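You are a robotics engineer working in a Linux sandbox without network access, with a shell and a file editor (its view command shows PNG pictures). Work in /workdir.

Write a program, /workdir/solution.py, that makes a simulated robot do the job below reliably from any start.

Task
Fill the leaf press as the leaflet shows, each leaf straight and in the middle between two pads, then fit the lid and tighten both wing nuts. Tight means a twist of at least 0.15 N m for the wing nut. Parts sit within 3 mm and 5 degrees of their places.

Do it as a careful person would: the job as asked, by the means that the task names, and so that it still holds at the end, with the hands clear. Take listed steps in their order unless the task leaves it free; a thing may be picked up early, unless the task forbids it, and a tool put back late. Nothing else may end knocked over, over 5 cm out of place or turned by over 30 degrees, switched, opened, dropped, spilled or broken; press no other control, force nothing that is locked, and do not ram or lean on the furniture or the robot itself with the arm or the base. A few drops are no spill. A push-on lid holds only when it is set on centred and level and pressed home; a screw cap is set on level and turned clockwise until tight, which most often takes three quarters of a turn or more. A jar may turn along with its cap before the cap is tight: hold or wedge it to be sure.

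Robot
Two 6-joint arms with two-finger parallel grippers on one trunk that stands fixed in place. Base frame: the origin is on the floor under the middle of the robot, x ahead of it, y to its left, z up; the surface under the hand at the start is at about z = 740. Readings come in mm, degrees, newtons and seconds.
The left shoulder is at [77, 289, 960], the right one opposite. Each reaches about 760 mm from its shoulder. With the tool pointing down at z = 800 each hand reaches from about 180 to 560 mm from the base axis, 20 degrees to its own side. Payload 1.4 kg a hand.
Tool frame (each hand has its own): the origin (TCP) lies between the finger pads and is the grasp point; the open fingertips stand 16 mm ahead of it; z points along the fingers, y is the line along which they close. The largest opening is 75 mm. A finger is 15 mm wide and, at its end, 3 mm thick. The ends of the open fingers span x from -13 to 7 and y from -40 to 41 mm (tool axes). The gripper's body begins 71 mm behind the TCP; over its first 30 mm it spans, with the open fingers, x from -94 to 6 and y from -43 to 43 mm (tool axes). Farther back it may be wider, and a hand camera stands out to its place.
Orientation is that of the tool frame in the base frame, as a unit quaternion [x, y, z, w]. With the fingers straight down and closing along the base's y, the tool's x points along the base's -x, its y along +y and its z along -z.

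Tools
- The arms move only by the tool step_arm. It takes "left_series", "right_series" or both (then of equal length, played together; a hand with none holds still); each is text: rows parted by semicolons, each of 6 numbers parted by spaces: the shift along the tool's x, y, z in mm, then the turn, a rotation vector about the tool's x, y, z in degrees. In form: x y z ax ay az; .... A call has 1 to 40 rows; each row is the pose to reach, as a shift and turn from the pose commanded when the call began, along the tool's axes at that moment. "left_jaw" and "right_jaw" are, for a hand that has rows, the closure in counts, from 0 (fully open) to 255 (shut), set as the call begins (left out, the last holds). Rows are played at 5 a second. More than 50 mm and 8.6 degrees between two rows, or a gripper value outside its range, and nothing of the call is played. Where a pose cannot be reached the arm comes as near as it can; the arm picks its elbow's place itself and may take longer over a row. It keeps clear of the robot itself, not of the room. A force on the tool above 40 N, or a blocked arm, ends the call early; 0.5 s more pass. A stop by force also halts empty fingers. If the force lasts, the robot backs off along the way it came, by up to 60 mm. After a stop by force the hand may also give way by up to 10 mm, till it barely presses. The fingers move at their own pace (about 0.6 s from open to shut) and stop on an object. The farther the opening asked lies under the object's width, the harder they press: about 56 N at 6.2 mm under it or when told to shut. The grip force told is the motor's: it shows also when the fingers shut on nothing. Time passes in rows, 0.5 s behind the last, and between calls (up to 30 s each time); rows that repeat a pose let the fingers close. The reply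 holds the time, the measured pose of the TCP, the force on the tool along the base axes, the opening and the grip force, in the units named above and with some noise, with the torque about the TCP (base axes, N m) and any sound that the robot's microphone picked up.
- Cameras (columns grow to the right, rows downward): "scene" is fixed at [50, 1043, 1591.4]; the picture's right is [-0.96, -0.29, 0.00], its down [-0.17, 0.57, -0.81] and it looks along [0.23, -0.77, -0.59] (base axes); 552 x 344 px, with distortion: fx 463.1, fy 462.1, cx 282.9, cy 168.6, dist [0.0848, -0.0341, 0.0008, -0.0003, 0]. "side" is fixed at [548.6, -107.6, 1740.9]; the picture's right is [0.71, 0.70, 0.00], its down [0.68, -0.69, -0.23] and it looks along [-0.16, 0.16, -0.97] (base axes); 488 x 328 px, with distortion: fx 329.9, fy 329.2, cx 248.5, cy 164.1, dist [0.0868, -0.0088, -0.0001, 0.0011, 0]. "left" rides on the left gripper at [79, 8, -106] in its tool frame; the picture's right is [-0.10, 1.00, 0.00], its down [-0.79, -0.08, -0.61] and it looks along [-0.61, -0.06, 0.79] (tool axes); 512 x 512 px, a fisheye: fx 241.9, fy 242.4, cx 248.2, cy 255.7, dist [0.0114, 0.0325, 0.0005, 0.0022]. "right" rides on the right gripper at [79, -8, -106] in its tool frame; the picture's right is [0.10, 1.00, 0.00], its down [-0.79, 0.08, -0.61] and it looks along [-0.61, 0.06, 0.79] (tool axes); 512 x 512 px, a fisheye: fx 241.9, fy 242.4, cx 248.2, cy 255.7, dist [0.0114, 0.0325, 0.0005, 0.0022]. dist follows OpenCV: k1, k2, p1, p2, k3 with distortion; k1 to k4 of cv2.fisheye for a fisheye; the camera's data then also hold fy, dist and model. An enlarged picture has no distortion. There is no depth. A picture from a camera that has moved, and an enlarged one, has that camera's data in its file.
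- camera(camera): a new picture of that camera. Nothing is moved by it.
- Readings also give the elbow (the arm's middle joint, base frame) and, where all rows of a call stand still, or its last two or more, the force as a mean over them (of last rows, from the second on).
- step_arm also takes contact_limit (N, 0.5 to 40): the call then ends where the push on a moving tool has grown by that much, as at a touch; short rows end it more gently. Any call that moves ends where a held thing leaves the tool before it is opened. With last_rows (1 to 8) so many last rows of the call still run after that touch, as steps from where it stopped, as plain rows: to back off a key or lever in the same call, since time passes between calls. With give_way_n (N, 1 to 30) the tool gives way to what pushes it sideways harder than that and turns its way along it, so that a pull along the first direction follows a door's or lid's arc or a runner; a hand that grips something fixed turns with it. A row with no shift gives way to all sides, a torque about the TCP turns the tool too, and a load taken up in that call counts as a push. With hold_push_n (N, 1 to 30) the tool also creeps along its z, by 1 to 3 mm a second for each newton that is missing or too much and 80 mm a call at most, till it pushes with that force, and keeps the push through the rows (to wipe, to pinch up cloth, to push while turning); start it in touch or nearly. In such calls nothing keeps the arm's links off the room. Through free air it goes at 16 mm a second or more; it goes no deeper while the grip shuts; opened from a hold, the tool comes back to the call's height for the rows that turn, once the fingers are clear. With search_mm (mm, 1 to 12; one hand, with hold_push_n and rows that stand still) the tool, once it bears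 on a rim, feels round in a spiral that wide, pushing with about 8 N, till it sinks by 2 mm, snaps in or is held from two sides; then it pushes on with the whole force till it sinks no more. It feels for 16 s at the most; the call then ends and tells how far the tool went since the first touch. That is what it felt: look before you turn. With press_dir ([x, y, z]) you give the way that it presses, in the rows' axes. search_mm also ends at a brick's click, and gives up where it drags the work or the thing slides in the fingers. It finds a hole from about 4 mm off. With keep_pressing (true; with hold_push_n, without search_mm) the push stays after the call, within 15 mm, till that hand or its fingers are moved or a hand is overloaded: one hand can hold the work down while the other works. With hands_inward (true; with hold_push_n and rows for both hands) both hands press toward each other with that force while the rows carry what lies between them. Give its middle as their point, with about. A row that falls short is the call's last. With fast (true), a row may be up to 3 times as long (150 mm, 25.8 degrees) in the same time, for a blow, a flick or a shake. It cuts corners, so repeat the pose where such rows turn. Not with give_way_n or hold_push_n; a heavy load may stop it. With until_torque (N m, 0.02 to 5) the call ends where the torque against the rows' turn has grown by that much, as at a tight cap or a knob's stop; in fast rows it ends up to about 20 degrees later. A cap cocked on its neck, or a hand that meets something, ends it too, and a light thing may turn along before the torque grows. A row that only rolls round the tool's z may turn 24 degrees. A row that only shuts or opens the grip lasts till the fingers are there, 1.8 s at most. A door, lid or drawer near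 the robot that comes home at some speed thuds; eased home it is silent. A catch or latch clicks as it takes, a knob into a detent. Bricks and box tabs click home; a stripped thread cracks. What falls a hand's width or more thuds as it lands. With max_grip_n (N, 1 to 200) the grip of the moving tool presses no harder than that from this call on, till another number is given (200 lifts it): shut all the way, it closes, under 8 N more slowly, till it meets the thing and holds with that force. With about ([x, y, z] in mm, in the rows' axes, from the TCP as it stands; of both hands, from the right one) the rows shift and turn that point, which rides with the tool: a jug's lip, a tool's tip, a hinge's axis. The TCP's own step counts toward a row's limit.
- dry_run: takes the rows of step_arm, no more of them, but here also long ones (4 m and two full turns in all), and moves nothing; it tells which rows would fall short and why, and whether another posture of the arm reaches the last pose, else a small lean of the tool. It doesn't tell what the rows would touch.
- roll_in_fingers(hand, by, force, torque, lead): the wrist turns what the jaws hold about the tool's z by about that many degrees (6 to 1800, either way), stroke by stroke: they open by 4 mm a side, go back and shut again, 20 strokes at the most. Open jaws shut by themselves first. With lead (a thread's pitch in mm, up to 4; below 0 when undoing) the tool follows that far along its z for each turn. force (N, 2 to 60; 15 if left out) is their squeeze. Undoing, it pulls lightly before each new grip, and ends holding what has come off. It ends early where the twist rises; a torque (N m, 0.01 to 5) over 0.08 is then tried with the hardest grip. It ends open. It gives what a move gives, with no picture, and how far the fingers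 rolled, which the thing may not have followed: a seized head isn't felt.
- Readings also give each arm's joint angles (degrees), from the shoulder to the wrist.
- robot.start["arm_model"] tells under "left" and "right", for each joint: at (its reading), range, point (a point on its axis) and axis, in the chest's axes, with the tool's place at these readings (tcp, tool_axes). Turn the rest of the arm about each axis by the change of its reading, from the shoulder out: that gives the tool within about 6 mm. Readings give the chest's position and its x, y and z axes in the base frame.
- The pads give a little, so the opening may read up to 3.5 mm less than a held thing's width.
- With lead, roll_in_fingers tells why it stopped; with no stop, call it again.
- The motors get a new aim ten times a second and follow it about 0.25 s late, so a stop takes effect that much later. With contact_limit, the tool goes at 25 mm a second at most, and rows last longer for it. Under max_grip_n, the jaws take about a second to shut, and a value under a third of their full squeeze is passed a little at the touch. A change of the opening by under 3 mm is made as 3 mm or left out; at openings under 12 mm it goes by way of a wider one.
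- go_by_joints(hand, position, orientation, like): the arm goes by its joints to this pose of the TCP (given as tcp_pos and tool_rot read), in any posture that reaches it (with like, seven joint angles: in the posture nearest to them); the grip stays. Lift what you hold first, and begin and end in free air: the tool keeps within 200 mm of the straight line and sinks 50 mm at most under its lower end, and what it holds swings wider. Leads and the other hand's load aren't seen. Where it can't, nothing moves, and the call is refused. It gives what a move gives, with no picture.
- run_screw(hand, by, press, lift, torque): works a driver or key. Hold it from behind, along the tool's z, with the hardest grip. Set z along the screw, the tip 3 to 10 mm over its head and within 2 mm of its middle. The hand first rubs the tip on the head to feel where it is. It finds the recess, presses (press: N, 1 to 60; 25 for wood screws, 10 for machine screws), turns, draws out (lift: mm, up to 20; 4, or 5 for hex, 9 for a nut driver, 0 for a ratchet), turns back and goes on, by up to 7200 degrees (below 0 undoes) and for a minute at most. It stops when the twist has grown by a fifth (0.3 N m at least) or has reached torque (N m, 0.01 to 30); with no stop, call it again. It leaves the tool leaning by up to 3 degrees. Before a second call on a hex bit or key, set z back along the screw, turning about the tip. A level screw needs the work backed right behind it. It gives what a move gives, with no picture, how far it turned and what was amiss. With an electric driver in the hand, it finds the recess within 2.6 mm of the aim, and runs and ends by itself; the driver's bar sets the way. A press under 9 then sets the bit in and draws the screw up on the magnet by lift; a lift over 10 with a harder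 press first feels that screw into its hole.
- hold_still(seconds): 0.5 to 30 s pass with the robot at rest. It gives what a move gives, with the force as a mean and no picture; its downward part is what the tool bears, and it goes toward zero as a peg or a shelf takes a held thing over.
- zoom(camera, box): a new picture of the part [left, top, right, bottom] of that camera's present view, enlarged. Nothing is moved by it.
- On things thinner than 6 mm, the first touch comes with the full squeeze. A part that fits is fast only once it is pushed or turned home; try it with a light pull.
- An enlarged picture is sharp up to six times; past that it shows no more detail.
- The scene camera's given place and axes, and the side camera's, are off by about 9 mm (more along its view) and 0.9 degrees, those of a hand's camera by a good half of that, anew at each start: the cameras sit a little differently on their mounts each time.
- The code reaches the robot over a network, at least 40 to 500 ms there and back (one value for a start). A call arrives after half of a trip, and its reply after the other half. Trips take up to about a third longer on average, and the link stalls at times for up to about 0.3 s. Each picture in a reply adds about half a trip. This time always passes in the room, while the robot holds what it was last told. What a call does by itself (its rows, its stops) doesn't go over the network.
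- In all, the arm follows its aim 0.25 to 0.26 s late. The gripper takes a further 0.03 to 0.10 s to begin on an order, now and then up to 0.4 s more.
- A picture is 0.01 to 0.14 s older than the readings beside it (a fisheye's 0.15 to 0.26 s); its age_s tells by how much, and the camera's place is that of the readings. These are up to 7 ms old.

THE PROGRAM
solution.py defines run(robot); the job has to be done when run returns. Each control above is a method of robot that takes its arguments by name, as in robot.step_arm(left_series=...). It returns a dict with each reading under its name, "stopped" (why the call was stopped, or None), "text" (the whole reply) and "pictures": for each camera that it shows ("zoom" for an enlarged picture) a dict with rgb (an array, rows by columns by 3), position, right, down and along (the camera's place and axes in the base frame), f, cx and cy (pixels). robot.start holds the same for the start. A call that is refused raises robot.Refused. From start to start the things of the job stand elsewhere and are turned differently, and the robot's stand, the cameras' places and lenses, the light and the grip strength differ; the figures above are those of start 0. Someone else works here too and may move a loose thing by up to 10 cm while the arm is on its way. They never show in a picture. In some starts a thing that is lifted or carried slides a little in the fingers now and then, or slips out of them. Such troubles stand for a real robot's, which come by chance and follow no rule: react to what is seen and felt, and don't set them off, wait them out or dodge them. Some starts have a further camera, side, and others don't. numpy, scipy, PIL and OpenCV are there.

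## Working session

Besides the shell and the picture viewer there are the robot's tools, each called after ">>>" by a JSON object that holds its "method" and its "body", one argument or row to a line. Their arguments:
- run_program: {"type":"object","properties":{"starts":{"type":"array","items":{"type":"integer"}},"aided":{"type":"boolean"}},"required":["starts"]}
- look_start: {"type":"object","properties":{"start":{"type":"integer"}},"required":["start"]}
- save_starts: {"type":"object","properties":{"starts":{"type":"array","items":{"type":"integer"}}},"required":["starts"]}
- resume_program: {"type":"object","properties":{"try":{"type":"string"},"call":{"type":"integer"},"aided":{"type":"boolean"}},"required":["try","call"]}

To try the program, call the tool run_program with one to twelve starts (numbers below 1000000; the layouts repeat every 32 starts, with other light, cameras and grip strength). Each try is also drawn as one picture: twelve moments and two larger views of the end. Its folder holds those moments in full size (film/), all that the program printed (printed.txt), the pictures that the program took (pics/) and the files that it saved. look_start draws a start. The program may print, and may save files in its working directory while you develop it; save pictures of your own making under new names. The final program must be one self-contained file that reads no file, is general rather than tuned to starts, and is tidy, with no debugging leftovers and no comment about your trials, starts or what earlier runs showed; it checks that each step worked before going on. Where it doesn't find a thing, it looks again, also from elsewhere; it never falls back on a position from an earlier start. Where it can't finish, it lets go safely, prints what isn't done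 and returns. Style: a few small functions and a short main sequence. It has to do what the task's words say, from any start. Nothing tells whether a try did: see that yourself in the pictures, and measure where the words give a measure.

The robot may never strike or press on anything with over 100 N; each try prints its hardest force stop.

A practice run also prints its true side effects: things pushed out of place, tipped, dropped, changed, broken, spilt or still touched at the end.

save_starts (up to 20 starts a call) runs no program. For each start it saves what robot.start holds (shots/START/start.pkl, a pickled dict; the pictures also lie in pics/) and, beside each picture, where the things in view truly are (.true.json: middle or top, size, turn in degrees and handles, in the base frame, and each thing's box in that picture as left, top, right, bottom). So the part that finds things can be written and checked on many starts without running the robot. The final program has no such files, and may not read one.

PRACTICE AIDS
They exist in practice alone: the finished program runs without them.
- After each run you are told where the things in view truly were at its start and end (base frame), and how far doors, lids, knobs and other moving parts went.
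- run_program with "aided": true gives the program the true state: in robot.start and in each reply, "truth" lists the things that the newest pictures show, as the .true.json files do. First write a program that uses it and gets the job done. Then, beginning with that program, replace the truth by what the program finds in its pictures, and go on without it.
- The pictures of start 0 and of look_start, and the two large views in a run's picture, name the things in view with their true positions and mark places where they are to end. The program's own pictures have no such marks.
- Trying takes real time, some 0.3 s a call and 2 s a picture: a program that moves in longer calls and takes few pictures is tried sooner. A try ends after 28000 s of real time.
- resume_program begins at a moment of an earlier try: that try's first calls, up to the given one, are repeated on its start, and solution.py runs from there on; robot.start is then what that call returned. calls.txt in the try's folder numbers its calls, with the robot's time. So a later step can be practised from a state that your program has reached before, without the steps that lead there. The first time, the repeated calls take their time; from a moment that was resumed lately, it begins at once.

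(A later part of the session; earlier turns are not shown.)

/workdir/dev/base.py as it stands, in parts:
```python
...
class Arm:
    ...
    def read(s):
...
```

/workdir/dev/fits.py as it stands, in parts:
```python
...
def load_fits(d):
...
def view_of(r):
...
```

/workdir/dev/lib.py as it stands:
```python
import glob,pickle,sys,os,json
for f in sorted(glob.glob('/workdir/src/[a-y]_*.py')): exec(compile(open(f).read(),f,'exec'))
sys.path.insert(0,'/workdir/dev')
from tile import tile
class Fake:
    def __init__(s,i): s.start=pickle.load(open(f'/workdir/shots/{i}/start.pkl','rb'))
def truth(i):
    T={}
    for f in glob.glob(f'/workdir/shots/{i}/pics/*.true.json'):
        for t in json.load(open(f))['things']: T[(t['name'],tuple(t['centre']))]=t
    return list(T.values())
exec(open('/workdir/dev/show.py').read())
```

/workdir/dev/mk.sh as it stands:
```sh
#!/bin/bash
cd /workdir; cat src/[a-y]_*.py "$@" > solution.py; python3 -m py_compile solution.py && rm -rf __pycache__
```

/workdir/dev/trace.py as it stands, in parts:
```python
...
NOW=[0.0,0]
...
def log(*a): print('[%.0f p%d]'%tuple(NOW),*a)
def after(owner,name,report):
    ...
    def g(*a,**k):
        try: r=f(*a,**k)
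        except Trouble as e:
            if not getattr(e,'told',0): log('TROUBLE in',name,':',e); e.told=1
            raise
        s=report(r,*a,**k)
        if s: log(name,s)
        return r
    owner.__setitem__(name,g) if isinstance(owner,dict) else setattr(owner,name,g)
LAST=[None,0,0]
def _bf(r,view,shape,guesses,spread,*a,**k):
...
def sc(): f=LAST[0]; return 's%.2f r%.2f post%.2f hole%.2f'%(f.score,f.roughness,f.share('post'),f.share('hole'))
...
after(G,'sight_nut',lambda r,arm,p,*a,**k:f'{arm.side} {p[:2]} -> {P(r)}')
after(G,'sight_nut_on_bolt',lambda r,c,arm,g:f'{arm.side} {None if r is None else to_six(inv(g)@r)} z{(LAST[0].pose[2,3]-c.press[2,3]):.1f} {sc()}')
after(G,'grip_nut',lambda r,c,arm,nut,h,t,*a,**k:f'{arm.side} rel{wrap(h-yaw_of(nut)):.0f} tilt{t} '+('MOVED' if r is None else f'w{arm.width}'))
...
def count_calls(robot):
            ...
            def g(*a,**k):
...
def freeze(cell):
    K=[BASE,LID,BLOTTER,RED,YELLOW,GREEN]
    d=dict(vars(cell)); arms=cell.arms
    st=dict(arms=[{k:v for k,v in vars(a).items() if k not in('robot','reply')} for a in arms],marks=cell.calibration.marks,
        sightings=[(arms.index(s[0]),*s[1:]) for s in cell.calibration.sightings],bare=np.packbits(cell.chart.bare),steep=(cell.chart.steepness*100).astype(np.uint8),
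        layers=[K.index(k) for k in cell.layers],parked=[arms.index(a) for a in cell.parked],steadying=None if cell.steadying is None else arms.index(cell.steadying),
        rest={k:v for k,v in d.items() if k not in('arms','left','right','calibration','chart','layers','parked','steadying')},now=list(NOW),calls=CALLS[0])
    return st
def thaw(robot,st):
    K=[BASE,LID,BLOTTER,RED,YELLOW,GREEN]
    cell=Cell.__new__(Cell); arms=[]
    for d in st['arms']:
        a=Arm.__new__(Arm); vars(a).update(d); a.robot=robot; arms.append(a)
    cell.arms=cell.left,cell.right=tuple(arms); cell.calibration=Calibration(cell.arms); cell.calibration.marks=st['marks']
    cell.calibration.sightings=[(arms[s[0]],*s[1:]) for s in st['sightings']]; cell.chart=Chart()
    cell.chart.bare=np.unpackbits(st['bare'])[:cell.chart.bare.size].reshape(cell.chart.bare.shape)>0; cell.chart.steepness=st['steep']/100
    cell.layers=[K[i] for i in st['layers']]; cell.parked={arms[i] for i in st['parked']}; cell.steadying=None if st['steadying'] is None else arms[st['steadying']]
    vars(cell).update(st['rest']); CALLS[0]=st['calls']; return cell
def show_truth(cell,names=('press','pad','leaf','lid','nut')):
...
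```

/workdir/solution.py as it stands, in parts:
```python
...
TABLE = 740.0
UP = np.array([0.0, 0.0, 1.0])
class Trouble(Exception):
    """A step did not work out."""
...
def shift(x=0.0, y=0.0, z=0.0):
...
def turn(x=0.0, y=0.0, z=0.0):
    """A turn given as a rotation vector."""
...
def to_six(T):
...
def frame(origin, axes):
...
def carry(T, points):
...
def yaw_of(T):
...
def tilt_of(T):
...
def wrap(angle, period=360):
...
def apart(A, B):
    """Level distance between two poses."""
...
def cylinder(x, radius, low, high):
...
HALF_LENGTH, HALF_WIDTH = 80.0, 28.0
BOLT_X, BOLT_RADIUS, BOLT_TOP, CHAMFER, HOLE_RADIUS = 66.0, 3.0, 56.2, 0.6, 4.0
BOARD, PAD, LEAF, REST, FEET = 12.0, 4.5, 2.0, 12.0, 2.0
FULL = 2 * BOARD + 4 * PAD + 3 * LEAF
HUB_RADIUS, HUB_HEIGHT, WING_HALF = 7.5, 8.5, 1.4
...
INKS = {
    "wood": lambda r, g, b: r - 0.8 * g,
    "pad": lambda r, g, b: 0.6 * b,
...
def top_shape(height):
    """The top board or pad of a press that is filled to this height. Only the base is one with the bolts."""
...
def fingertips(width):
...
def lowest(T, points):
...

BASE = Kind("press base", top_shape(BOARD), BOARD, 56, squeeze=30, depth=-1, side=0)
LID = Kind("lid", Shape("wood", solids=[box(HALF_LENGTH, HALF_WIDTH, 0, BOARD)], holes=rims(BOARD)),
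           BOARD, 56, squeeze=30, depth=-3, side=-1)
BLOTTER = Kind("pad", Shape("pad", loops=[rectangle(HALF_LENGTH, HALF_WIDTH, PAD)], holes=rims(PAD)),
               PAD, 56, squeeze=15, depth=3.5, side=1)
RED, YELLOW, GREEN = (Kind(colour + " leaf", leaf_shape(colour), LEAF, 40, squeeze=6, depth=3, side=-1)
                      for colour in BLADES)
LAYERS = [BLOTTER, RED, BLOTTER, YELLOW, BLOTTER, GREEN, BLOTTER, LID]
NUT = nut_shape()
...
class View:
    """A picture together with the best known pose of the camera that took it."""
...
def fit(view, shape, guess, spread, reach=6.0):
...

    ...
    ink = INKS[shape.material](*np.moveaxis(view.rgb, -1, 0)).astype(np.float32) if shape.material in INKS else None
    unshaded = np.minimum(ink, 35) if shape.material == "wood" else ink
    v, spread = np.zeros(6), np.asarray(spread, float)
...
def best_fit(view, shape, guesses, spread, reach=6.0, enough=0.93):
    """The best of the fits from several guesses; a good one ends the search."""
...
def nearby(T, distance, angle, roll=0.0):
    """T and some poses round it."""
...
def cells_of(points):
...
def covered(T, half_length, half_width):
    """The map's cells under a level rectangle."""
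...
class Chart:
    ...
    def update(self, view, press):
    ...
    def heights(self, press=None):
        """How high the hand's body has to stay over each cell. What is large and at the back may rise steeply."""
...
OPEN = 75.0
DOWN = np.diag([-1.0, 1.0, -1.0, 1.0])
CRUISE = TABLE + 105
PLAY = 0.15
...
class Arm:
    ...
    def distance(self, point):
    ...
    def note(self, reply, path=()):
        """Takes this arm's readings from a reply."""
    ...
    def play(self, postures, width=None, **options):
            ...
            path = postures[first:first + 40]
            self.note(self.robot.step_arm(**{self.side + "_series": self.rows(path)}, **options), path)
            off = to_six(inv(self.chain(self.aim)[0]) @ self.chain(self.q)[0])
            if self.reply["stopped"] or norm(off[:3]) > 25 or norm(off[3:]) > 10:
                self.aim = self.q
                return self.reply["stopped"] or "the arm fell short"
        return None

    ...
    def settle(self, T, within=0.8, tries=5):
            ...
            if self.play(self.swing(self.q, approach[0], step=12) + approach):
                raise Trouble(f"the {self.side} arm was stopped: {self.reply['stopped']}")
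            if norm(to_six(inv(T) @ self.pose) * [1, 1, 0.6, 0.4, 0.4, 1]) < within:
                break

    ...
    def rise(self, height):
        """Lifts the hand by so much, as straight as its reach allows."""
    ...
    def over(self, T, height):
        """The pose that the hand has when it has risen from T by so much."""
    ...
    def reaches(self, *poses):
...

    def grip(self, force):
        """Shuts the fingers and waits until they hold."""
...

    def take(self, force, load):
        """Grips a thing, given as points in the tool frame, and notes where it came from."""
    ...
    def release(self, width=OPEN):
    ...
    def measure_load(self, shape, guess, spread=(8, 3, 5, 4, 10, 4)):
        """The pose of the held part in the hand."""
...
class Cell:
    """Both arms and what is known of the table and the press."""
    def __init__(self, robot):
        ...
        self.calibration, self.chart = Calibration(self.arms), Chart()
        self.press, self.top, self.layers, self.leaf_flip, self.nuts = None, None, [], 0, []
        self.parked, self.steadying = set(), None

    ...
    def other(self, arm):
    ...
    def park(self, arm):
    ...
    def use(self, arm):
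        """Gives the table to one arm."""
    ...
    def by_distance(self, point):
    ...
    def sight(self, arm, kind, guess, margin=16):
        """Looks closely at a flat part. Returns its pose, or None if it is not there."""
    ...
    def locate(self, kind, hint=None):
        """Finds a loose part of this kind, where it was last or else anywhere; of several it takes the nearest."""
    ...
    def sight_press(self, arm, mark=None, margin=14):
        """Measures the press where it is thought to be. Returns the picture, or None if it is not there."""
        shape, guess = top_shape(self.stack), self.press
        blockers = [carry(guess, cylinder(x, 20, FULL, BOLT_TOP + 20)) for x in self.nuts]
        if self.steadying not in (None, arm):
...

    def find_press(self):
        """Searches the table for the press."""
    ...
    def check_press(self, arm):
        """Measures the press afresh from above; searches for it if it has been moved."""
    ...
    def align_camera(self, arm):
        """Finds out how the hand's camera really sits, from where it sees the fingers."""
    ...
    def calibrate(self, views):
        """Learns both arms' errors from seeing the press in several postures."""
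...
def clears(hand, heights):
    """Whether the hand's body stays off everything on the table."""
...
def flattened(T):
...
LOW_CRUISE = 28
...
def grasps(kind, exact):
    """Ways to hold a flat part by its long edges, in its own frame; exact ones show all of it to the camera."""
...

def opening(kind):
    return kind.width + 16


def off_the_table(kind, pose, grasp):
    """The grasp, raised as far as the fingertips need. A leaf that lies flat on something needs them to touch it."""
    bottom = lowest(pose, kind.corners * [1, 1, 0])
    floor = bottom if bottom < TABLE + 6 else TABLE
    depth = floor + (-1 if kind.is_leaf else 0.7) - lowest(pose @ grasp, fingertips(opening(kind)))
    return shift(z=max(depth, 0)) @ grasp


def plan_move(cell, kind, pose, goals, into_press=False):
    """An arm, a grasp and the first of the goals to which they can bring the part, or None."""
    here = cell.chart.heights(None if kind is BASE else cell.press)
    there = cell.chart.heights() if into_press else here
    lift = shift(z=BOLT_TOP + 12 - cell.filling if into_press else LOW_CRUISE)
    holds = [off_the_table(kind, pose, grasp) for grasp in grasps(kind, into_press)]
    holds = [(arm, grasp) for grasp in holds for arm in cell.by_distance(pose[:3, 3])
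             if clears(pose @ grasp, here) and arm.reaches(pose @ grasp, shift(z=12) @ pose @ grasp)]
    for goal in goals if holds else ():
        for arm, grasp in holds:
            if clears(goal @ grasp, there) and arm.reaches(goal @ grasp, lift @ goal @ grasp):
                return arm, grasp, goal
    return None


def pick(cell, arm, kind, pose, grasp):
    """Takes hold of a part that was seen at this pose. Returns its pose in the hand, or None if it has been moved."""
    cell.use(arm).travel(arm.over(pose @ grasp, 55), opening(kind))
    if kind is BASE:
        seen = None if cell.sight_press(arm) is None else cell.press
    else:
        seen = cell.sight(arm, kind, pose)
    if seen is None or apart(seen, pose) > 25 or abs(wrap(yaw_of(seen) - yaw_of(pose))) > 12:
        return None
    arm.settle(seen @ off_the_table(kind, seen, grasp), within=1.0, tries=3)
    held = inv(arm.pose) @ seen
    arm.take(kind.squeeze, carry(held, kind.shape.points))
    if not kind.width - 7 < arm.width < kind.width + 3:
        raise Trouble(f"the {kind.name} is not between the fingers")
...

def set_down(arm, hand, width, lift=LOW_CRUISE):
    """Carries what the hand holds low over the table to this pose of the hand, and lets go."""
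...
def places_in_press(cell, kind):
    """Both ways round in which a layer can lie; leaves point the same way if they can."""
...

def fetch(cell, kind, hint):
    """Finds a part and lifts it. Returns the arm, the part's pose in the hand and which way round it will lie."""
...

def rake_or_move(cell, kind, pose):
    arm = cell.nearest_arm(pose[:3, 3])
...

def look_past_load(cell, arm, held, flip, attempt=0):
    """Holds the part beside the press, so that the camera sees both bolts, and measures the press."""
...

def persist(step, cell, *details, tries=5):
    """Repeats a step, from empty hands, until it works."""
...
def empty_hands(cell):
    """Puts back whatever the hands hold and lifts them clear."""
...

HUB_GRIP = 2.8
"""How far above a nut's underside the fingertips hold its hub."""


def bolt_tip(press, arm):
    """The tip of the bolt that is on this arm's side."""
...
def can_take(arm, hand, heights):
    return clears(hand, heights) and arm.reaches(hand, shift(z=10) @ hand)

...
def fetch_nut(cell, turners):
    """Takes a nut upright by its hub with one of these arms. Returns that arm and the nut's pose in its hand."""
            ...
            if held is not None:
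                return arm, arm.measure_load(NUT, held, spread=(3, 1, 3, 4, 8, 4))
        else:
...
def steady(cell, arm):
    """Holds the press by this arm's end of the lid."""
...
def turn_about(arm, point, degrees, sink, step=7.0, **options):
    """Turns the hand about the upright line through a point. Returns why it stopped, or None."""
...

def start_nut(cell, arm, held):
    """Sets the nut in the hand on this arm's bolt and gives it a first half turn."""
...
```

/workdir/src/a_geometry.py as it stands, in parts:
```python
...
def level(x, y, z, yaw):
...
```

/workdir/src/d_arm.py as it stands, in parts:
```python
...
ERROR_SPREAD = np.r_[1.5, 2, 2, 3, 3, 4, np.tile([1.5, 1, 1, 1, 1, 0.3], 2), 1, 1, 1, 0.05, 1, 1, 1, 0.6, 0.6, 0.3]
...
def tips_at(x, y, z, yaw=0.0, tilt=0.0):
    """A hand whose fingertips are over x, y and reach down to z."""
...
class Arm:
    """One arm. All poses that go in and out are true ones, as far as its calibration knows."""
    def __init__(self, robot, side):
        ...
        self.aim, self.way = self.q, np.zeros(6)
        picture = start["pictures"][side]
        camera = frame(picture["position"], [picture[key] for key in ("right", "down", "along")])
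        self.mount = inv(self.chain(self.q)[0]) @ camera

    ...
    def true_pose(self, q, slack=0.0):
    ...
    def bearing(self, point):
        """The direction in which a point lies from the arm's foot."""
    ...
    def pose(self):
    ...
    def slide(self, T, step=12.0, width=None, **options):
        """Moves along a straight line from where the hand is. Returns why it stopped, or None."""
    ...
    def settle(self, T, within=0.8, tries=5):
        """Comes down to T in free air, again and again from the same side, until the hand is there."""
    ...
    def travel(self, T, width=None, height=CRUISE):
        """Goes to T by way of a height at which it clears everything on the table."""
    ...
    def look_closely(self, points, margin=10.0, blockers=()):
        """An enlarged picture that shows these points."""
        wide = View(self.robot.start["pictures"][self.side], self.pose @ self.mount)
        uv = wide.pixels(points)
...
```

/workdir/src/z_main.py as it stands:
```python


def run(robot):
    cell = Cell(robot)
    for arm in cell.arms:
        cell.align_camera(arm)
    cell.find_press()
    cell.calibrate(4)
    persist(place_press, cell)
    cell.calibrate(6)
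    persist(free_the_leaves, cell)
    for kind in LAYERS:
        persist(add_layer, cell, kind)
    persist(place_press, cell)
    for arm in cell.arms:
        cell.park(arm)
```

```bash
cd /workdir
ls runs/019_start10 | head -30 | tr '\n' ' '; head -3 runs/019_start10/calls.txt; sed -n '97,100p' runs/019_start10/calls.txt; tail -2 runs/019_start10/calls.txt
cat > dev/resume.py <<'E'
"""resume.py RUN CALL BODYFILE : builds solution.py that thaws the saved state and runs go(cell) from BODYFILE"""
import sys,glob,base64,zlib,subprocess
d=glob.glob('/workdir/runs/%s*'%sys.argv[1])[0]
b=base64.b64encode(zlib.compress(open(f'{d}/state_{sys.argv[2]}.pkl','rb').read())).decode()
open('/tmp/tail.py','w').write(open(sys.argv[3]).read()+f'''
import base64,zlib
def run(robot):
    st=pickle.loads(zlib.decompress(base64.b64decode("{b}")))
    R=count_calls(robot)
    import copy
    cell=thaw(R,st); NOW[0]=st['now'][0]
    go(cell)
''')
subprocess.run(['/workdir/dev/mk.sh','dev/trace.py','src/z_main.py','/tmp/tail.py'])
E
python3 - <<'E'
def sub(f,a,b):
    s=open(f).read(); assert s.count(a)==1,(f,a,s.count(a)); open(f,'w').write(s.replace(a,b))
sub('/workdir/src/d_arm.py','''        picture = start["pictures"][side]
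        camera = frame(picture["position"], [picture[key] for key in ("right", "down", "along")])
''','''        self.lens = start["pictures"][side]
        camera = frame(self.lens["position"], [self.lens[key] for key in ("right", "down", "along")])
''')
sub('/workdir/src/d_arm.py','View(self.robot.start["pictures"][self.side], self.pose @ self.mount)','View(self.lens, self.pose @ self.mount)')
sub('/workdir/dev/trace.py',"a=Arm.__new__(Arm); vars(a).update(d); a.robot=robot; arms.append(a)","a=Arm.__new__(Arm); vars(a).update(d); a.robot=robot; arms.append(a); a.lens=robot.camera(camera=a.side)['pictures'][a.side]; NOW[1]+=1")
sub('/workdir/dev/trace.py',"if k not in('robot','reply')","if k not in('robot','reply','lens')")
sub('/workdir/dev/trace.py',"CALLS[0]=st['calls']; return cell","CALLS[0]+=st['calls']; return cell")
E
cat > dev/exp12.py <<'E'
def go(cell):
    arm=cell.use(cell.left); P0=cell.press; shape=top_shape(BOARD); obs=[]
    flip=min((0,180),key=lambda f:abs(wrap(yaw_of(P0)+f-arm.bearing(P0[:3,3]))))
    def see(tag):
        v=arm.look_closely(carry(P0,shape.points),12); f=best_fit(v,shape,nearby(P0,5,2),(15,15,8,3,3,8),reach=6,enough=.85)
        o=to_six(inv(P0@shift(z=56))@f.pose@shift(z=56))
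        print(tag,o.round(2),'s%.2f'%f.score,'q',arm.q.round(0),'way',arm.way,'slack %.2f'%arm.slack); obs.append((tag,arm.q,arm.slack,arm.way,inv(arm.pose)@f.pose,f.firmness))
    for rep in range(2):
      for tag,x,y,z in (('C',0,0,0),('L',-30,82,9),('C',0,0,0),('R',-30,-82,9)):
        T=P0@turn(z=flip)@shift(0,0,56)@shift(-x,y,z)@tips_at(0,0,2)
        if tag=='C': arm.slide(shift(z=9)@T,step=20); see('Cslid')
        else: arm.travel(T); see(tag+'trav')
        arm.settle(T,within=.6); see(tag+'sett')
    pickle.dump(obs,open('obs.pkl','wb'))
E
python3 dev/resume.py 019_start10 98 dev/exp12.py
```

```text
calls.txt film film.png fits.pkl pics printed.txt solution.py state_141.pkl state_168.pkl state_233.pkl state_259.pkl state_288.pkl state_312.pkl state_356.pkl state_399.pkl state_419.pkl state_63.pkl state_98.pkl 1 2.2 s step_arm
2 5.9 s step_arm
3 6.0 s zoom
97 169.2 s camera
98 169.3 s camera
99 172.9 s step_arm
100 174.7 s step_arm
419 715.8 s camera
420 719.6 s step_arm
```

>>> {"method": "resume_program", "body": {
  "try": "019_start10",
  "call": 98
}}

```text
start 10: the program ran to its end; ended at 267 s after 67 calls; force stops 0; side effects: none; picture: runs/020_start10/film.png
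truly, at the start (base frame, mm): press base middle [306.0, 40.0, 769.0], turned 106.0 degrees; blotting pad middle [298.0, 308.0, 754.0], turned -92.0 degrees; red oak leaf middle [367.0, -123.0, 753.0], turned -82.0 degrees; blotting pad middle [383.0, 305.0, 754.0], turned -92.0 degrees; yellow beech leaf middle [452.0, -112.0, 753.0], turned -82.0 degrees; blotting pad middle [468.0, 303.0, 754.0], turned -92.0 degrees; green salal leaf middle [283.0, -134.0, 753.0], turned -82.0 degrees; blotting pad middle [553.0, 301.0, 754.0], turned -92.0 degrees; press lid middle [555.0, -132.0, 758.0], turned -77.0 degrees; wing nut middle [462.0, 102.0, 750.0], turned -86.0 degrees; wing nut middle [563.0, 61.0, 746.0], turned -174.0 degrees; leaf rest middle [409.0, -117.0, 746.0], turned -82.0 degrees; oak tray middle [375.0, 590.0, 751.0], turned -90.0 degrees; pad rest middle [425.0, 304.0, 746.0], turned -92.0 degrees; twin vase middle [557.0, 600.0, 789.0], turned -90.0 degrees; blue t-shirt middle [498.0, -569.0, 742.0], its own corners (two of the hem, then the upper outer ends) [[246.0, -436.0, 742.0], [292.0, -766.0, 742.0], [647.0, -803.0, 743.0], [577.0, -303.0, 743.0]], the middle of its top edge [699.0, -541.0, 742.0], 100% lying open
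truly, at the end (base frame, mm): press base middle [304.0, 36.0, 769.0], turned 79.0 degrees; blotting pad middle [298.0, 308.0, 754.0], turned -92.0 degrees; red oak leaf middle [367.0, -123.0, 753.0], turned -82.0 degrees; blotting pad middle [383.0, 305.0, 754.0], turned -92.0 degrees; yellow beech leaf middle [452.0, -112.0, 753.0], turned -82.0 degrees; blotting pad middle [468.0, 303.0, 754.0], turned -92.0 degrees; green salal leaf middle [283.0, -134.0, 753.0], turned -82.0 degrees; blotting pad middle [553.0, 301.0, 754.0], turned -92.0 degrees; press lid middle [555.0, -132.0, 758.0], turned -77.0 degrees; wing nut middle [462.0, 102.0, 750.0], turned -86.0 degrees; wing nut middle [563.0, 61.0, 746.0], turned -174.0 degrees; leaf rest middle [409.0, -117.0, 746.0], turned -82.0 degrees; blue t-shirt middle [498.0, -569.0, 742.0], its own corners (two of the hem, then the upper outer ends) [[246.0, -436.0, 742.0], [292.0, -766.0, 742.0], [647.0, -803.0, 743.0], [577.0, -303.0, 743.0]], the middle of its top edge [699.0, -541.0, 742.0], 100% lying open; pad rest middle [425.0, 304.0, 746.0], turned -92.0 degrees
Cslid [ 0.11 -0.28  0.71  0.24  0.52 -0.38] s0.98 q [ 54.  32.  99.  45.  90. -47.] way [ 1.  1. -1.  1. -1. -1.] slack -0.15
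Csett [-0.61  0.25  0.69  0.23  0.65 -0.46] s0.97 q [ 54.  32. 101.  43.  90. -48.] way [ 1.  1.  1. -1. -1.  1.] slack 0.13
Ltrav [-0.49 -2.06  1.36 -0.01  0.52 -0.12] s0.97 q [ 50.  48.  71.  57.  90. -52.] way [-1.  1.  1. -1. -1. -1.] slack 0.15
Lsett [-2.12 -1.36  1.44 -0.06  0.31 -0.51] s0.97 q [ 50.  48.  70.  57.  90. -52.] way [ 1.  1.  1. -1. -1. -1.] slack 0.13
Cslid [-0.28 -0.46  1.    0.18  0.56 -0.31] s0.98 q [ 54.  31. 100.  45.  90. -48.] way [ 1. -1.  1. -1.  1.  1.] slack -0.15
Csett [-0.41 -0.04  0.5   0.31  0.62 -0.38] s0.97 q [ 54.  33. 101.  43.  90. -48.] way [ 1.  1.  1. -1. -1. -1.] slack 0.08
Rtrav [-1.58 -1.6   2.4   0.52  0.28 -0.15] s0.94 q [ 67.  24. 106.  46.  91. -35.] way [ 1.  1.  1. -1.  1.  1.] slack -0.15
Rsett [-0.78 -2.1   1.11  0.55  0.25 -0.27] s0.93 q [ 66.  23. 107.  45.  89. -33.] way [ 1.  1.  1. -1.  1. -1.] slack 0.15
Cslid [ 0.82 -0.59  0.83  0.23  0.41 -0.2 ] s0.97 q [ 54.  31. 100.  45.  90. -47.] way [-1.  1. -1.  1.  1. -1.] slack 0.15
Csett [-0.27  0.05  0.5   0.28  0.61 -0.28] s0.98 q [ 55.  32. 101.  43.  90. -47.] way [ 1.  1.  1. -1. -1.  1.] slack -0.15
Ltrav [-0.27 -2.01  1.4  -0.03  0.52 -0.19] s0.94 q [ 50.  48.  71.  57.  90. -52.] way [-1.  1.  1. -1. -1. -1.] slack 0.15
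Lsett [-1.87 -1.35  1.54  0.13  0.36 -0.45] s0.97 q [ 50.  48.  71.  57.  90. -52.] way [ 1.  1.  1. -1. -1.  1.] slack 0.07
Cslid [ 0.06 -0.62  0.8   0.16  0.59 -0.3 ] s0.97 q [ 55.  32.  99.  45.  90. -47.] way [ 1. -1.  1. -1.  1.  1.] slack -0.15
Csett [-0.56  0.27  0.34  0.26  0.7  -0.36] s0.98 q [ 54.  32. 101.  43.  90. -47.] way [ 1.  1.  1. -1. -1. -1.] slack -0.03
Rtrav [-0.86 -1.53  1.81  0.51  0.23 -0.12] s0.94 q [ 67.  24. 106.  46.  90. -35.] way [ 1.  1.  1. -1.  1.  1.] slack -0.15
Rsett [-0.69 -1.89  1.42  0.6   0.27 -0.19] s0.94 q [ 66.  24. 107.  44.  91. -33.] way [ 1.  1.  1. -1. -1. -1.] slack 0.15
```

```bash
cd /workdir; cat > dev/cal7.py <<'E'
exec(open('/workdir/dev/lib.py').read())
from scipy.optimize import least_squares
np.set_printoptions(suppress=True,precision=2,linewidth=170)
st=pickle.load(open('runs/019_start10/state_98.pkl','rb')); obs=pickle.load(open('runs/020_start10/obs.pkl','rb'))
arm=Arm.__new__(Arm); vars(arm).update(st['arms'][0]); print('errors',arm.errors); print('mount',to_six(arm.mount))
S=[s for s in st['sightings'] if s[0]==0]
print([s[3] for s in S])
mk=S[-1][3]; M=st['marks'][mk]
rows=[('cal%d'%i,s[1],s[2],np.zeros(6),s[4]) for i,s in enumerate(S) if s[3]==mk]+[o[:5] for o in obs]
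up=shift(z=30)
def res(p,extra):
    arm.errors=p[:28]; m=M@level(*p[28:30],0,p[30]); out=[]
    for tag,q,sl,way,seen in rows:
        dq=np.zeros(6)
        if 'bl' in extra: dq+=p[31:37]*way
        if 'h' in extra:
            k=extra['h']; dq+=p[37:43]*np.sin(np.radians(k*q))+p[43:49]*np.cos(np.radians(k*q))
        T=arm.true_pose(q+dq,sl)
        out.append(to_six(inv(m@up)@T@seen@up))
    return np.array(out)
def go(extra):
    f=lambda p:np.r_[(res(p,extra)/[.3,.3,.5,.3,.3,.15]).ravel(),p[:28]/ERROR_SPREAD,p[31:37]/.2,p[37:49]/.2]
    r=least_squares(f,np.r_[st['arms'][0]['errors'],np.zeros(21)]); R=res(r.x,extra)
    print(extra,'cost %.0f'%r.cost,'rms',R.std(0)); return r.x,R
p,R=go({})
for r,x in zip(rows,R): print(r[0],x,r[1].round(0))
print(p[:28])
p,R=go({'bl':1}); print(p[31:37])
for k in (2,4,8): p,R=go({'h':k}); print(p[37:49])
E
python3 dev/cal7.py
```

```text
errors [-0.96 -0.31  1.48  2.36 -0.15  0.36 -0.11  0.23  0.44 -0.48 -0.83 -0.07 -0.39 -0.54 -0.34  0.03  0.03  0.22  0.06 -0.16 -0.1  -0.07 -0.49 -0.75 -0.48  0.2   0.13  0.05]
mount [  76.23    1.   -102.14  -28.37  -31.24   91.93]
[0, 1, 1, 1, 1, 2, 5, 5, 5, 5, 5, 5]
{} cost 98 rms [0.54 0.33 0.64 0.26 0.21 0.11]
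cal6 [ 0.57 -0.26 -0.17  0.72  0.1  -0.07] [ 49.  19. 110.  37.  90.  -0.]
cal7 [ 0.71 -0.5   0.29 -0.21 -0.15 -0.1 ] [ 55.  25. 101.  50.  90. -74.]
cal8 [-0.22 -0.36  0.26 -0.12  0.43  0.02] [ 59.   9. 125.  25. 109.  47.]
cal9 [-0.06  0.34 -0.78  0.71  0.65 -0.03] [ 42.  25. 102.  50.  90.  72.]
cal10 [ 0.16  0.03 -0.87  0.28  0.36  0.06] [ 43.  12. 121.  29.  76. -45.]
cal11 [ 0.14 -0.06 -0.51  0.02  0.27  0.15] [ 49.  -6. 149.  -3.  91.   0.]
Cslid [ 0.36  0.14 -0.32  0.06  0.27 -0.11] [ 54.  32.  99.  45.  90. -47.]
Csett [-0.45  0.47 -0.39  0.02  0.42 -0.16] [ 54.  32. 101.  43.  90. -48.]
Ltrav [ 0.49 -0.29  0.04 -0.06  0.14  0.2 ] [ 50.  48.  71.  57.  90. -52.]
Lsett [-1.05  0.41  0.09 -0.11 -0.07 -0.19] [ 50.  48.  70.  57.  90. -52.]
Cslid [-0.06 -0.14 -0.01 -0.    0.32 -0.03] [ 54.  31. 100.  45.  90. -48.]
Csett [-0.26  0.29 -0.58  0.11  0.39 -0.09] [ 54.  33. 101.  43.  90. -48.]
Rtrav [-0.85  0.03  1.82  0.4   0.03  0.11] [ 67.  24. 106.  46.  91. -35.]
Rsett [-0.02 -0.41  0.43  0.51  0.01 -0.  ] [ 66.  23. 107.  45.  89. -33.]
Cslid [ 1.18 -0.29 -0.17  0.05  0.17  0.1 ] [ 54.  31. 100.  45.  90. -47.]
Csett [-0.19  0.38 -0.57  0.08  0.38  0.  ] [ 55.  32. 101.  43.  90. -47.]
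Ltrav [ 0.7  -0.29  0.07 -0.1   0.14  0.12] [ 50.  48.  71.  57.  90. -52.]
Lsett [-0.86  0.51  0.19  0.08 -0.02 -0.14] [ 50.  48.  71.  57.  90. -52.]
Cslid [ 0.26 -0.25 -0.21 -0.03  0.35 -0.02] [ 55.  32.  99.  45.  90. -47.]
Csett [-0.51  0.54 -0.72  0.06  0.48 -0.07] [ 54.  32. 101.  43.  90. -47.]
Rtrav [-0.1   0.14  1.21  0.41 -0.03  0.13] [ 67.  24. 106.  46.  90. -35.]
Rsett [ 0.05 -0.41  0.79  0.48  0.03  0.1 ] [ 66.  24. 107.  44.  91. -33.]
[-0.    0.34  0.78  2.45 -0.23  0.97  0.35  0.12 -0.02  0.04  0.44 -0.11 -0.88 -0.57  0.73 -0.86 -0.33  0.14 -0.06 -0.17 -0.14 -0.08 -0.07 -0.34 -0.24  0.16  0.61  0.02]
{'bl': 1} cost 60 rms [0.3  0.27 0.58 0.27 0.21 0.08]
[-0.11  0.04  0.09  0.05 -0.04 -0.01]
{'h': 2} cost 97 rms [0.53 0.34 0.64 0.26 0.2  0.11]
[ 0.06  0.01 -0.17  0.05 -0.03 -0.01 -0.02  0.08  0.19  0.02 -0.04 -0.01]
{'h': 4} cost 91 rms [0.49 0.35 0.6  0.25 0.2  0.11]
[-0.06  0.08  0.1  -0.14  0.06 -0.03 -0.07  0.1  -0.16 -0.04  0.06  0.04]
{'h': 8} cost 87 rms [0.5  0.34 0.51 0.25 0.21 0.12]
[ 0.02  0.06 -0.03  0.12  0.11  0.01  0.06 -0.1  -0.07 -0.02  0.02 -0.05]
```

```bash
cd /workdir
python3 - <<'E'
def sub(f,a,b):
    s=open(f).read(); assert s.count(a)==1,(f,a,s.count(a)); open(f,'w').write(s.replace(a,b))
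def cut(f,a,b,new):
    s=open(f).read(); i=s.index(a); j=s.index(b,i) if b else len(s); open(f,'w').write(s[:i]+new+s[j:])
B,C,D,E_,F,G=('src/%s.py'%n for n in ('b_shapes','c_vision','d_arm','e_cell','f_layers','g_nuts'))
sub(B,'"wood": lambda r, g, b: r - 0.8 * g,','"wood": lambda r, g, b: r - 0.6 * g - 0.4 * b,')
sub(C,'np.minimum(ink, 35)','np.minimum(ink, 28)')
sub(B,'squeeze=30, depth=-1, side=0','squeeze=30, depth=0.5, side=0')
sub(B,'squeeze=30, depth=-3, side=-1','squeeze=30, depth=2, side=-1')
sub(B,'squeeze=15, depth=3.5','squeeze=15, depth=7')
sub(B,'squeeze=6, depth=3,','squeeze=6, depth=7,')
sub(D,'''                raise Trouble(f"the {self.side} arm was stopped: {self.reply['stopped']}")
            if norm(''','''                raise Trouble(f"the {self.side} arm was stopped: {self.reply['stopped']}")
            self.slack = -PLAY
            if norm(''')
sub(D,'''            self.note(self.robot.step_arm(**{self.side + "_series": self.rows(path)}, **options), path)
''','''            try:
                self.note(self.robot.step_arm(**{self.side + "_series": self.rows(path)}, **options), path)
            except self.robot.Refused as refusal:
                self.aim = self.q
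                raise Trouble(f"a move was refused: {refusal}") from refusal
''')
sub(D,'''    def grip(self, force):''','''    def can_grasp(self, T):
        """Whether the hand reaches T with a little to spare, as a closer look may show the thing farther out."""
        return self.reaches(T, shift(*level(0, 0, 0, self.bearing(T[:3, 3]))[:2, 0] * 7, 10) @ T)

    def grip(self, force):''')

cut(F,'def opening(kind):','def set_down(','''def opening(kind):
    return kind.width + (12 if kind.is_leaf else 16)


def off_the_floor(cell, kind, pose, grasp):
    """The grasp, raised as far as the fingertips need. A leaf that lies flat on something needs them to touch it."""
    floor = lowest(pose, kind.corners * [1, 1, 0])
    if kind is BASE:
        floor -= FEET
    elif floor > TABLE + REST / 2 and not covered(cell.press, HALF_LENGTH, HALF_WIDTH)[cells_of(pose[:3, 3])]:
        floor -= REST
    depth = floor + (-1.5 if kind.is_leaf else 0.7) - lowest(pose @ grasp, fingertips(opening(kind)))
    return shift(z=max(depth, 0)) @ grasp


def plan_move(cell, kind, pose, goals, into_press=False):
    """An arm, a grasp and the first of the goals to which they can bring the part, or None."""
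    here = cell.chart.heights(None if kind is BASE or apart(pose, cell.press) < 30 else cell.press)
    there = cell.chart.heights() if into_press else here
    lift = shift(z=BOLT_TOP + 12 - cell.filling if into_press else LOW_CRUISE)
    holds = [off_the_floor(cell, kind, pose, grasp) for grasp in grasps(kind, into_press)]
    arms = cell.by_distance(pose[:3, 3])
    for group in ([arm] for arm in arms) if into_press else [arms]:
        ways = [(arm, grasp) for grasp, arm in product(holds, group)
                if clears(pose @ grasp, here) and arm.can_grasp(pose @ grasp)]
        for goal, (arm, grasp) in product(goals, ways):
            if clears(goal @ grasp, there) and arm.reaches(goal @ grasp, lift @ goal @ grasp):
                return arm, grasp, goal
    return None


def pick(cell, arm, kind, pose, grasp):
    """Takes hold of a part that was seen at this pose. Returns its pose in the hand, or None if it has been moved."""
    cell.use(arm).travel(arm.over(pose @ grasp, 50), opening(kind))
    if kind is BASE:
        seen = None if cell.sight_press(arm) is None else cell.press
    else:
        seen = cell.sight(arm, kind, pose)
    if seen is None or apart(seen, pose) > 25 or abs(wrap(yaw_of(seen) - yaw_of(pose))) > 12:
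        return None
    hand = seen @ off_the_floor(cell, kind, seen, grasp)
    arm.settle(hand, within=1.2, tries=2)
    blocked = arm.pose[2, 3] - hand[2, 3]
    if blocked > 3:
        arm.settle(shift(z=blocked - 1.5) @ hand, tries=1)
    held = inv(arm.pose) @ seen
    arm.take(kind.squeeze, carry(held, kind.shape.points))
    if not kind.width - 7 < arm.width < kind.width + 3:
        raise Trouble(f"the {kind.name} is not between the fingers")
    return held


''')
cut(F,'def fetch(cell','def rake_or_move(','''def aim_at_press(cell, arm, hand):
    """Measures the press with the empty hand nearly where it will hold the part. Returns whether it was there."""
    before, camera = cell.press, (inv(cell.press) @ hand @ arm.mount)[0, 3]
    slanted = min(abs(camera), BOLT_X - 30) if abs(camera) < BOLT_X else max(abs(camera), BOLT_X + 30)
    view = before @ shift(np.sign(camera) * slanted - camera) @ inv(before) @ hand
    view = view if arm.reaches(view) else hand
    cell.use(arm).travel(shift(z=8) @ view, OPEN)
    arm.settle(view, tries=1)
    if cell.sight_press(arm) is None:
        cell.find_press()
        return False
    return apart(cell.press, before) < 12


def fetch(cell, kind, hint):
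    """Finds a part and lifts it. Returns the arm, the part's pose in the hand and which way round it will lie."""
    for _ in range(7):
        pose = hint = cell.locate(kind, hint)
        plan = plan_move(cell, kind, pose, places_in_press(cell, kind), into_press=True)
        if plan is None:
            hint = rake_or_move(cell, kind, pose)
            continue
        arm, grasp, goal = plan
        flip = abs(round(wrap(yaw_of(goal) - yaw_of(cell.press))))
        if aim_at_press(cell, arm, shift(z=BOLT_TOP + 4 - cell.filling) @ goal @ grasp):
            held = pick(cell, arm, kind, pose, grasp)
            if held is not None:
                arm.rise(LOW_CRUISE)
                return arm, arm.measure_load(kind.shape, held), flip
    raise Trouble(f"the {kind.name} cannot be picked up")


''')
cut(F,'def look_past_load(','def persist(','''def look_past_load(cell, arm, held, flip):
    """Holds the part beside the press, so that the camera sees both bolts, and measures the press."""
    back = -np.sign((inv(held) @ arm.mount)[0, 3])
    for attempt in range(4):
        above = cell.press @ turn(z=flip) @ shift(z=BOLT_TOP + 12)
        sides = sorted((-1, 1), key=lambda side: abs(arm.distance(carry(above, [0, 80 * side, 0])) - 380))
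        views = [above @ shift(back * x, side * y) @ inv(held) for x, y in ((30, 82), (0, 72)) for side in sides]
        views = [T for T in views if arm.reaches(T)]
        if not views:
            break
        cell.use(arm).travel(views[attempt % len(views)], height=CRUISE + 5)
        if cell.sight_press(arm) is not None:
            return
        cell.find_press()
    raise Trouble("the press cannot be measured")


def side_view_error(cell, arm, held, flip):
    """Checks that the press is still where the empty hand saw it, and tells how far off the look past the load is."""
    exact = cell.press
    look_past_load(cell, arm, held, flip)
    error = inv(cell.press) @ exact
    return error if norm(error[:2, 3]) < 4.5 and abs(yaw_of(error)) < 2 else np.eye(4)


def low_over(arm, kind, held, place, floor):
    """The hand that holds a part just over its place, with the fingertips off the layer beneath."""
    hand = place @ inv(held)
    return shift(z=1 + max(floor - lowest(hand, fingertips(kind.width)), 0)) @ hand


def thread_on(cell, arm, kind, held, flip):
    """Lowers a pad or the lid over both bolts, trying a little to each side if it stays on their tips."""
    error = side_view_error(cell, arm, held, flip)
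    for x, y in ((0, 0), (0, 0), (0, 1.8), (0, -1.8), (1.8, 0), (-1.8, 0)):
        press = cell.press @ error @ turn(z=flip)
        tips = press @ shift(x, y, BOLT_TOP)
        arm.slide(tips @ shift(z=12) @ inv(held), step=20)
        held = arm.measure_load(kind.shape, held)
        arm.settle(tips @ shift(z=4) @ inv(held), within=0.6)
        arm.slide(tips @ shift(z=-7) @ inv(held), step=2)
        now = arm.measure_load(kind.shape, held)
        if carry(inv(tips) @ arm.pose @ now, [[-BOLT_X, 0, 0], [BOLT_X, 0, 0]])[:, 2].max() < -3.2:
            arm.slide(low_over(arm, kind, now, press @ shift(z=cell.filling), press[2, 3] + cell.stack), step=4)
            return
        arm.rise(30)
        held = arm.measure_load(kind.shape, now)
        look_past_load(cell, arm, held, flip)
    raise Trouble(f"the {kind.name} does not go over the bolts")


def lay_leaf(cell, arm, kind, held, flip):
    """Brings a leaf down over the middle of the top pad."""
    error = side_view_error(cell, arm, held, flip)
    place = cell.press @ error @ turn(z=flip) @ shift(z=cell.filling)
    arm.slide(place @ shift(z=BOLT_TOP + 12 - cell.filling) @ inv(held), step=20)
    held = arm.measure_load(kind.shape, held)
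    arm.slide(shift(z=6) @ low_over(arm, kind, held, place, place[2, 3]), step=8)
    held = arm.measure_load(kind.shape, held)
    arm.settle(low_over(arm, kind, held, place, place[2, 3]), within=0.7)


def misplaced(cell, arm, kind, flip):
    """Looks at the layer that was put down last. Returns None if it lies right, or else about where it is."""
    cell.layers.append(kind)
    try:
        view = cell.sight_press(arm) or cell.check_press(arm)
    finally:
        cell.layers.pop()
    place = cell.press @ turn(z=flip) @ shift(z=cell.filling)
    found = best_fit(view, kind.shape, nearby(place, 5, 4), (8, 8, 4, 2, 2, 8))
    off = to_six(inv(place) @ found.pose)
    play = 2.2 if kind.is_leaf else 4.5
    if found.score > 0.7 and norm(off[:2]) < play and -3.5 < off[2] < 6 and norm(off[3:]) < 3.8:
        return None
    return found.pose


def add_layer(cell, kind):
    """Puts the next layer into the press and checks it."""
    hint = None
    for _ in range(3):
        arm, held, flip = fetch(cell, kind, hint)
        (lay_leaf if kind.is_leaf else thread_on)(cell, arm, kind, held, flip)
        arm.release(kind.width + 12)
        arm.rise(55)
        hint = misplaced(cell, arm, kind, flip)
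        if hint is None:
            cell.layers.append(kind)
            cell.leaf_flip = flip if kind.is_leaf else cell.leaf_flip
            return
    raise Trouble(f"the {kind.name} does not lie right")


''')
sub(F,'def low_over(arm, kind,','def low_over(kind,'); s=open(F).read().replace('low_over(arm, kind','low_over(kind'); open(F,'w').write(s)
sub(G,'return clears(hand, heights) and arm.reaches(hand, shift(z=10) @ hand)','return clears(hand, heights) and arm.can_grasp(hand)')
sub(E_,'for x in self.nuts]','for x in (T[0, 3] for T in self.nuts.values())]')
sub(E_,'''blockers = [carry(guess, cylinder(x, 20, FULL, BOLT_TOP + 20)) for x in (T[0, 3] for T in self.nuts.values())]''','''blockers = [carry(guess @ nut, piece) for nut in self.nuts.values() for piece in NUT.solids]''')
sub(E_,'None, None, [], 0, []','None, None, [], 0, {}')
s=open(G).read().replace('spread=(3, 1, 3, 4, 8, 4)','spread=NUT_IN_HAND').replace('HUB_GRIP = 2.8','HUB_GRIP = 2.5').replace('''hold its hub."""
''','''hold its hub."""
NUT_IN_HAND = (3, 1, 4, 1, 4, 3)
PITCH, TIGHT = 1.0, 0.3
''',1); open(G,'w').write(s)
cut(G,'def start_nut(',None,'''def start_nut(cell):
    """Fetches a nut, sets it on a free bolt and gives it a first half turn. Returns the arm on whose side it is."""
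    arm, held = fetch_nut(cell, [arm for arm in cell.arms if arm not in cell.nuts])
    steady(cell, cell.other(arm))

    def hand(height):
        tip = bolt_tip(cell.press, arm)
        return level(*tip + height * UP, arm.bearing(tip) + 92 + yaw_of(DOWN @ held)) @ inv(held)

    arm.travel(hand(28), height=CRUISE + 20)
    arm.settle(hand(20), tries=1)
    if cell.sight_press(arm) is None:
        raise Trouble("the press cannot be measured")
    held = arm.measure_load(NUT, held, spread=NUT_IN_HAND)
    arm.settle(hand(3), within=0.6)
    arm.slide(hand(-4), step=1.5)
    turn_about(arm, bolt_tip(cell.press, arm), -184, sink=1.5)
    guess = flattened(arm.pose @ held)
    arm.release(54)
    sight_nut_on_bolt(cell, arm, guess)
    return arm


def sight_nut_on_bolt(cell, arm, guess):
    """Measures the nut on this arm's bolt and returns its pose."""
    view = arm.look_closely(carry(guess, NUT.points), margin=12)
    guesses = [guess @ level(0, 0, z, yaw) for z in (0, -4, 4) for yaw in (0, 25, -25, 50, -50, 75, -75)]
    found = best_fit(view, NUT, guesses, (4, 4, 3, 2, 2, 25), reach=4, enough=0.92)
    if found.score < 0.7 or tilt_of(found.pose) > 7 or apart(found.pose, guess) > 8:
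        raise Trouble("a wing nut is not on its bolt")
    nut = flattened(found.pose)
    cell.nuts[arm] = inv(cell.press) @ nut
    return nut


def stroke_start(arm, nut):
    """The hand that takes a nut on its bolt with as much clockwise travel as it can, and that travel."""
    bearing = arm.bearing(nut[:3, 3])
    start = wrap(yaw_of(nut) - bearing - 15, 180) + 15
    return tips_at(*nut[:3, 3] + (HUB_GRIP + 0.8) * UP, bearing + start), start + 90


def stroke(cell, arm, nut):
    """Grips the nut's hub and turns it by up to half a turn. Returns its pose, the turn and whether it got hard."""
    bearing = arm.bearing(nut[:3, 3])
    hand, _ = stroke_start(arm, nut)
    swing = wrap(yaw_of(hand @ DOWN) - bearing) - wrap(yaw_of(arm.pose @ DOWN) - bearing)
    if abs(swing) > 5:
        turn_about(arm, nut[:3, 3], swing, sink=0)
    nut = sight_nut_on_bolt(cell, arm, nut)
    hand, travel = stroke_start(arm, nut)
    arm.settle(hand, within=1.2, tries=2)
    arm.grip(45)
    if abs(arm.width - 2 * HUB_RADIUS) > 4:
        raise Trouble("the fingers are not on the wing nut's hub")
    held, before = inv(arm.pose) @ nut, arm.q[5]
    stopped = turn_about(arm, nut[:3, 3], -travel, sink=PITCH * travel / 360, step=5.5, until_torque=TIGHT)
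    nut, turned = flattened(arm.pose @ held), abs(arm.q[5] - before)
    arm.release(54)
    return nut, turned, stopped is not None


def screw_down(cell, arm, gap=None):
    """Turns the nut on this arm's side until it is about so far over the lid, or else until it is tight."""
    if cell.steadying is not cell.other(arm):
        steady(cell, cell.other(arm))
        arm.travel(shift(z=30) @ stroke_start(arm, cell.press @ cell.nuts[arm])[0], 54, height=CRUISE + 20)
        if cell.sight_press(arm) is None:
            raise Trouble("the press cannot be measured")
    nut, was_hard = cell.press @ cell.nuts[arm], False
    for _ in range(36):
        if gap is not None and cell.nuts[arm][2, 3] < FULL + gap:
            return
        nut, turned, hard = stroke(cell, arm, nut)
        if hard and was_hard and turned < 25:
            return
        was_hard = hard
    raise Trouble("a wing nut does not get tight")
''')
open('src/z_main.py','w').write('''

def fill_and_close(cell):
    for arm in cell.arms:
        cell.align_camera(arm)
    cell.find_press()
    cell.calibrate(4)
    persist(place_press, cell)
    cell.calibrate(6)
    persist(free_the_leaves, cell)
    for kind in LAYERS:
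        persist(add_layer, cell, kind)
    persist(place_press, cell)
    first = persist(start_nut, cell)
    persist(screw_down, cell, first, 2.0)
    second = persist(start_nut, cell)
    for arm in (second, first, second):
        persist(screw_down, cell, arm)


def run(robot):
    cell = Cell(robot)
    try:
        fill_and_close(cell)
    except Trouble as trouble:
        print(f"Not done, because {trouble}.")
        empty_hands(cell)
    for arm in cell.arms:
        cell.park(arm)
''')
s=open('dev/trace.py').read()
s=s.replace("rest={k:v for k,v in d.items() if k not in(","nuts={arms.index(a):T for a,T in cell.nuts.items()},rest={k:v for k,v in d.items() if k not in('nuts',")
s=s.replace("vars(cell).update(st['rest']);","vars(cell).update(st['rest']); cell.nuts={arms[i]:T for i,T in st.get('nuts',{}).items()};")
s=s.replace("        if s: log(name,s)\n        return r\n","        if s: log(name,s)\n        return r\n    g.__name__=name\n")
s=s.replace("""f'{arm.side} {None if r is None else to_six(inv(g)@r)} z{(LAST[0].pose[2,3]-c.press[2,3]):.1f} {sc()}')""","""f'{arm.side} {to_six(inv(g)@LAST[0].pose).round(1)} in press {c.nuts[arm][:3,3].round(1)} s{LAST[0].score:.2f}')
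after(G,'side_view_error',lambda r,*a:str(to_six(r)[[0,1,2,5]].round(1)))
after(G,'stroke',lambda r,c,arm,n:f'{arm.side} turned {r[1]:.0f} hard {r[2]}')""")
open('dev/trace.py','w').write(s)
E
cat > dev/t_wood.py <<'E'
exec(open('/workdir/dev/fits.py').read().split("if __name__")[0])
np.set_printoptions(suppress=True,precision=1,linewidth=170)
for run in sys.argv[1:]:
    d=glob.glob('/workdir/runs/%s*'%run)[0]; F,pics=load_fits(d); D=[]
    for r in F:
        if r['shape']['material']=='wood' and r['score']>.65 and r['spread'] is not None:
            v,sh=view_of(r); f=best_fit(v,sh,nearby(r['guess'],9,4),r['spread'],reach=6,enough=.88); o=to_six(inv(r['pose'])@f.pose); D.append(np.r_[f.score-r['score'],o])
            if abs(f.score-r['score'])>.07: print(run,r['n'],'%.2f -> %.2f'%(r['score'],f.score),o)
    print(run,len(D),(np.mean(D,0)*[100,1,1,1,1,1,1]),np.std(D,0))
E
python3 dev/t_wood.py 019_start10 016_start13 016_start8 016_start18 018_start0
```

```text
019_start10 7 0.91 -> 0.77 [ 0.1  0.3  0.1  0.4 -0.1 -0. ]
019_start10 11 0.96 -> 0.18 [ 0.1 11.8 -3.5  0.5 -3.4  0.4]
019_start10 22 0.95 -> 0.87 [ 0.1  0.   0.5  0.1 -0.2 -0.1]
019_start10 40 1.00 -> 0.92 [ 0.1  0.1  0.1  0.   0.  -0. ]
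019_start10 51 0.96 -> 0.88 [ 0.   0.2  0.1  0.4 -0.  -0.1]
019_start10 125 0.99 -> 0.92 [ 0.1  0.1  0.1 -0.   0.  -0. ]
019_start10 126 1.00 -> 0.91 [ 0.   0.3 -1.  -0.2 -0.9 -0.2]
019_start10 129 0.82 -> 0.70 [ 1.3  0.1 -0.7 -0.4  0.1 -0.3]
019_start10 131 0.80 -> 0.70 [ 1.5  0.1 -0.7 -0.5  0.2 -0.3]
019_start10 133 0.92 -> 0.73 [-0.1  0.2 -0.2 -0.3 -0.3 -0.2]
019_start10 134 0.95 -> 0.86 [-0.   0.2 -0.3 -0.2 -0.3 -0.2]
019_start10 135 0.99 -> 0.76 [-1.   0.   2.1  0.1  1.3  0.2]
019_start10 135 0.99 -> 0.76 [-0.2 -0.   2.   0.1  1.2  0.2]
019_start10 144 0.97 -> 0.78 [ 0.4  0.4  0.9 -0.4 -0.5  0.2]
019_start10 38 [-7.4  0.1  0.4  0.   0.1 -0.  -0. ] [0.1 0.5 1.9 1.  0.2 0.7 0.1]Traceback (most recent call last):
  File "/workdir/dev/t_wood.py", line 4, in <module>
    d=glob.glob('/workdir/runs/%s*'%run)[0]; F,pics=load_fits(d); D=[]
                                                    ~~~~~~~~~^^^
  File "<string>", line 5, in load_fits
FileNotFoundError: [Errno 2] No such file or directory: '/workdir/runs/016_start13/fits.pkl'
```

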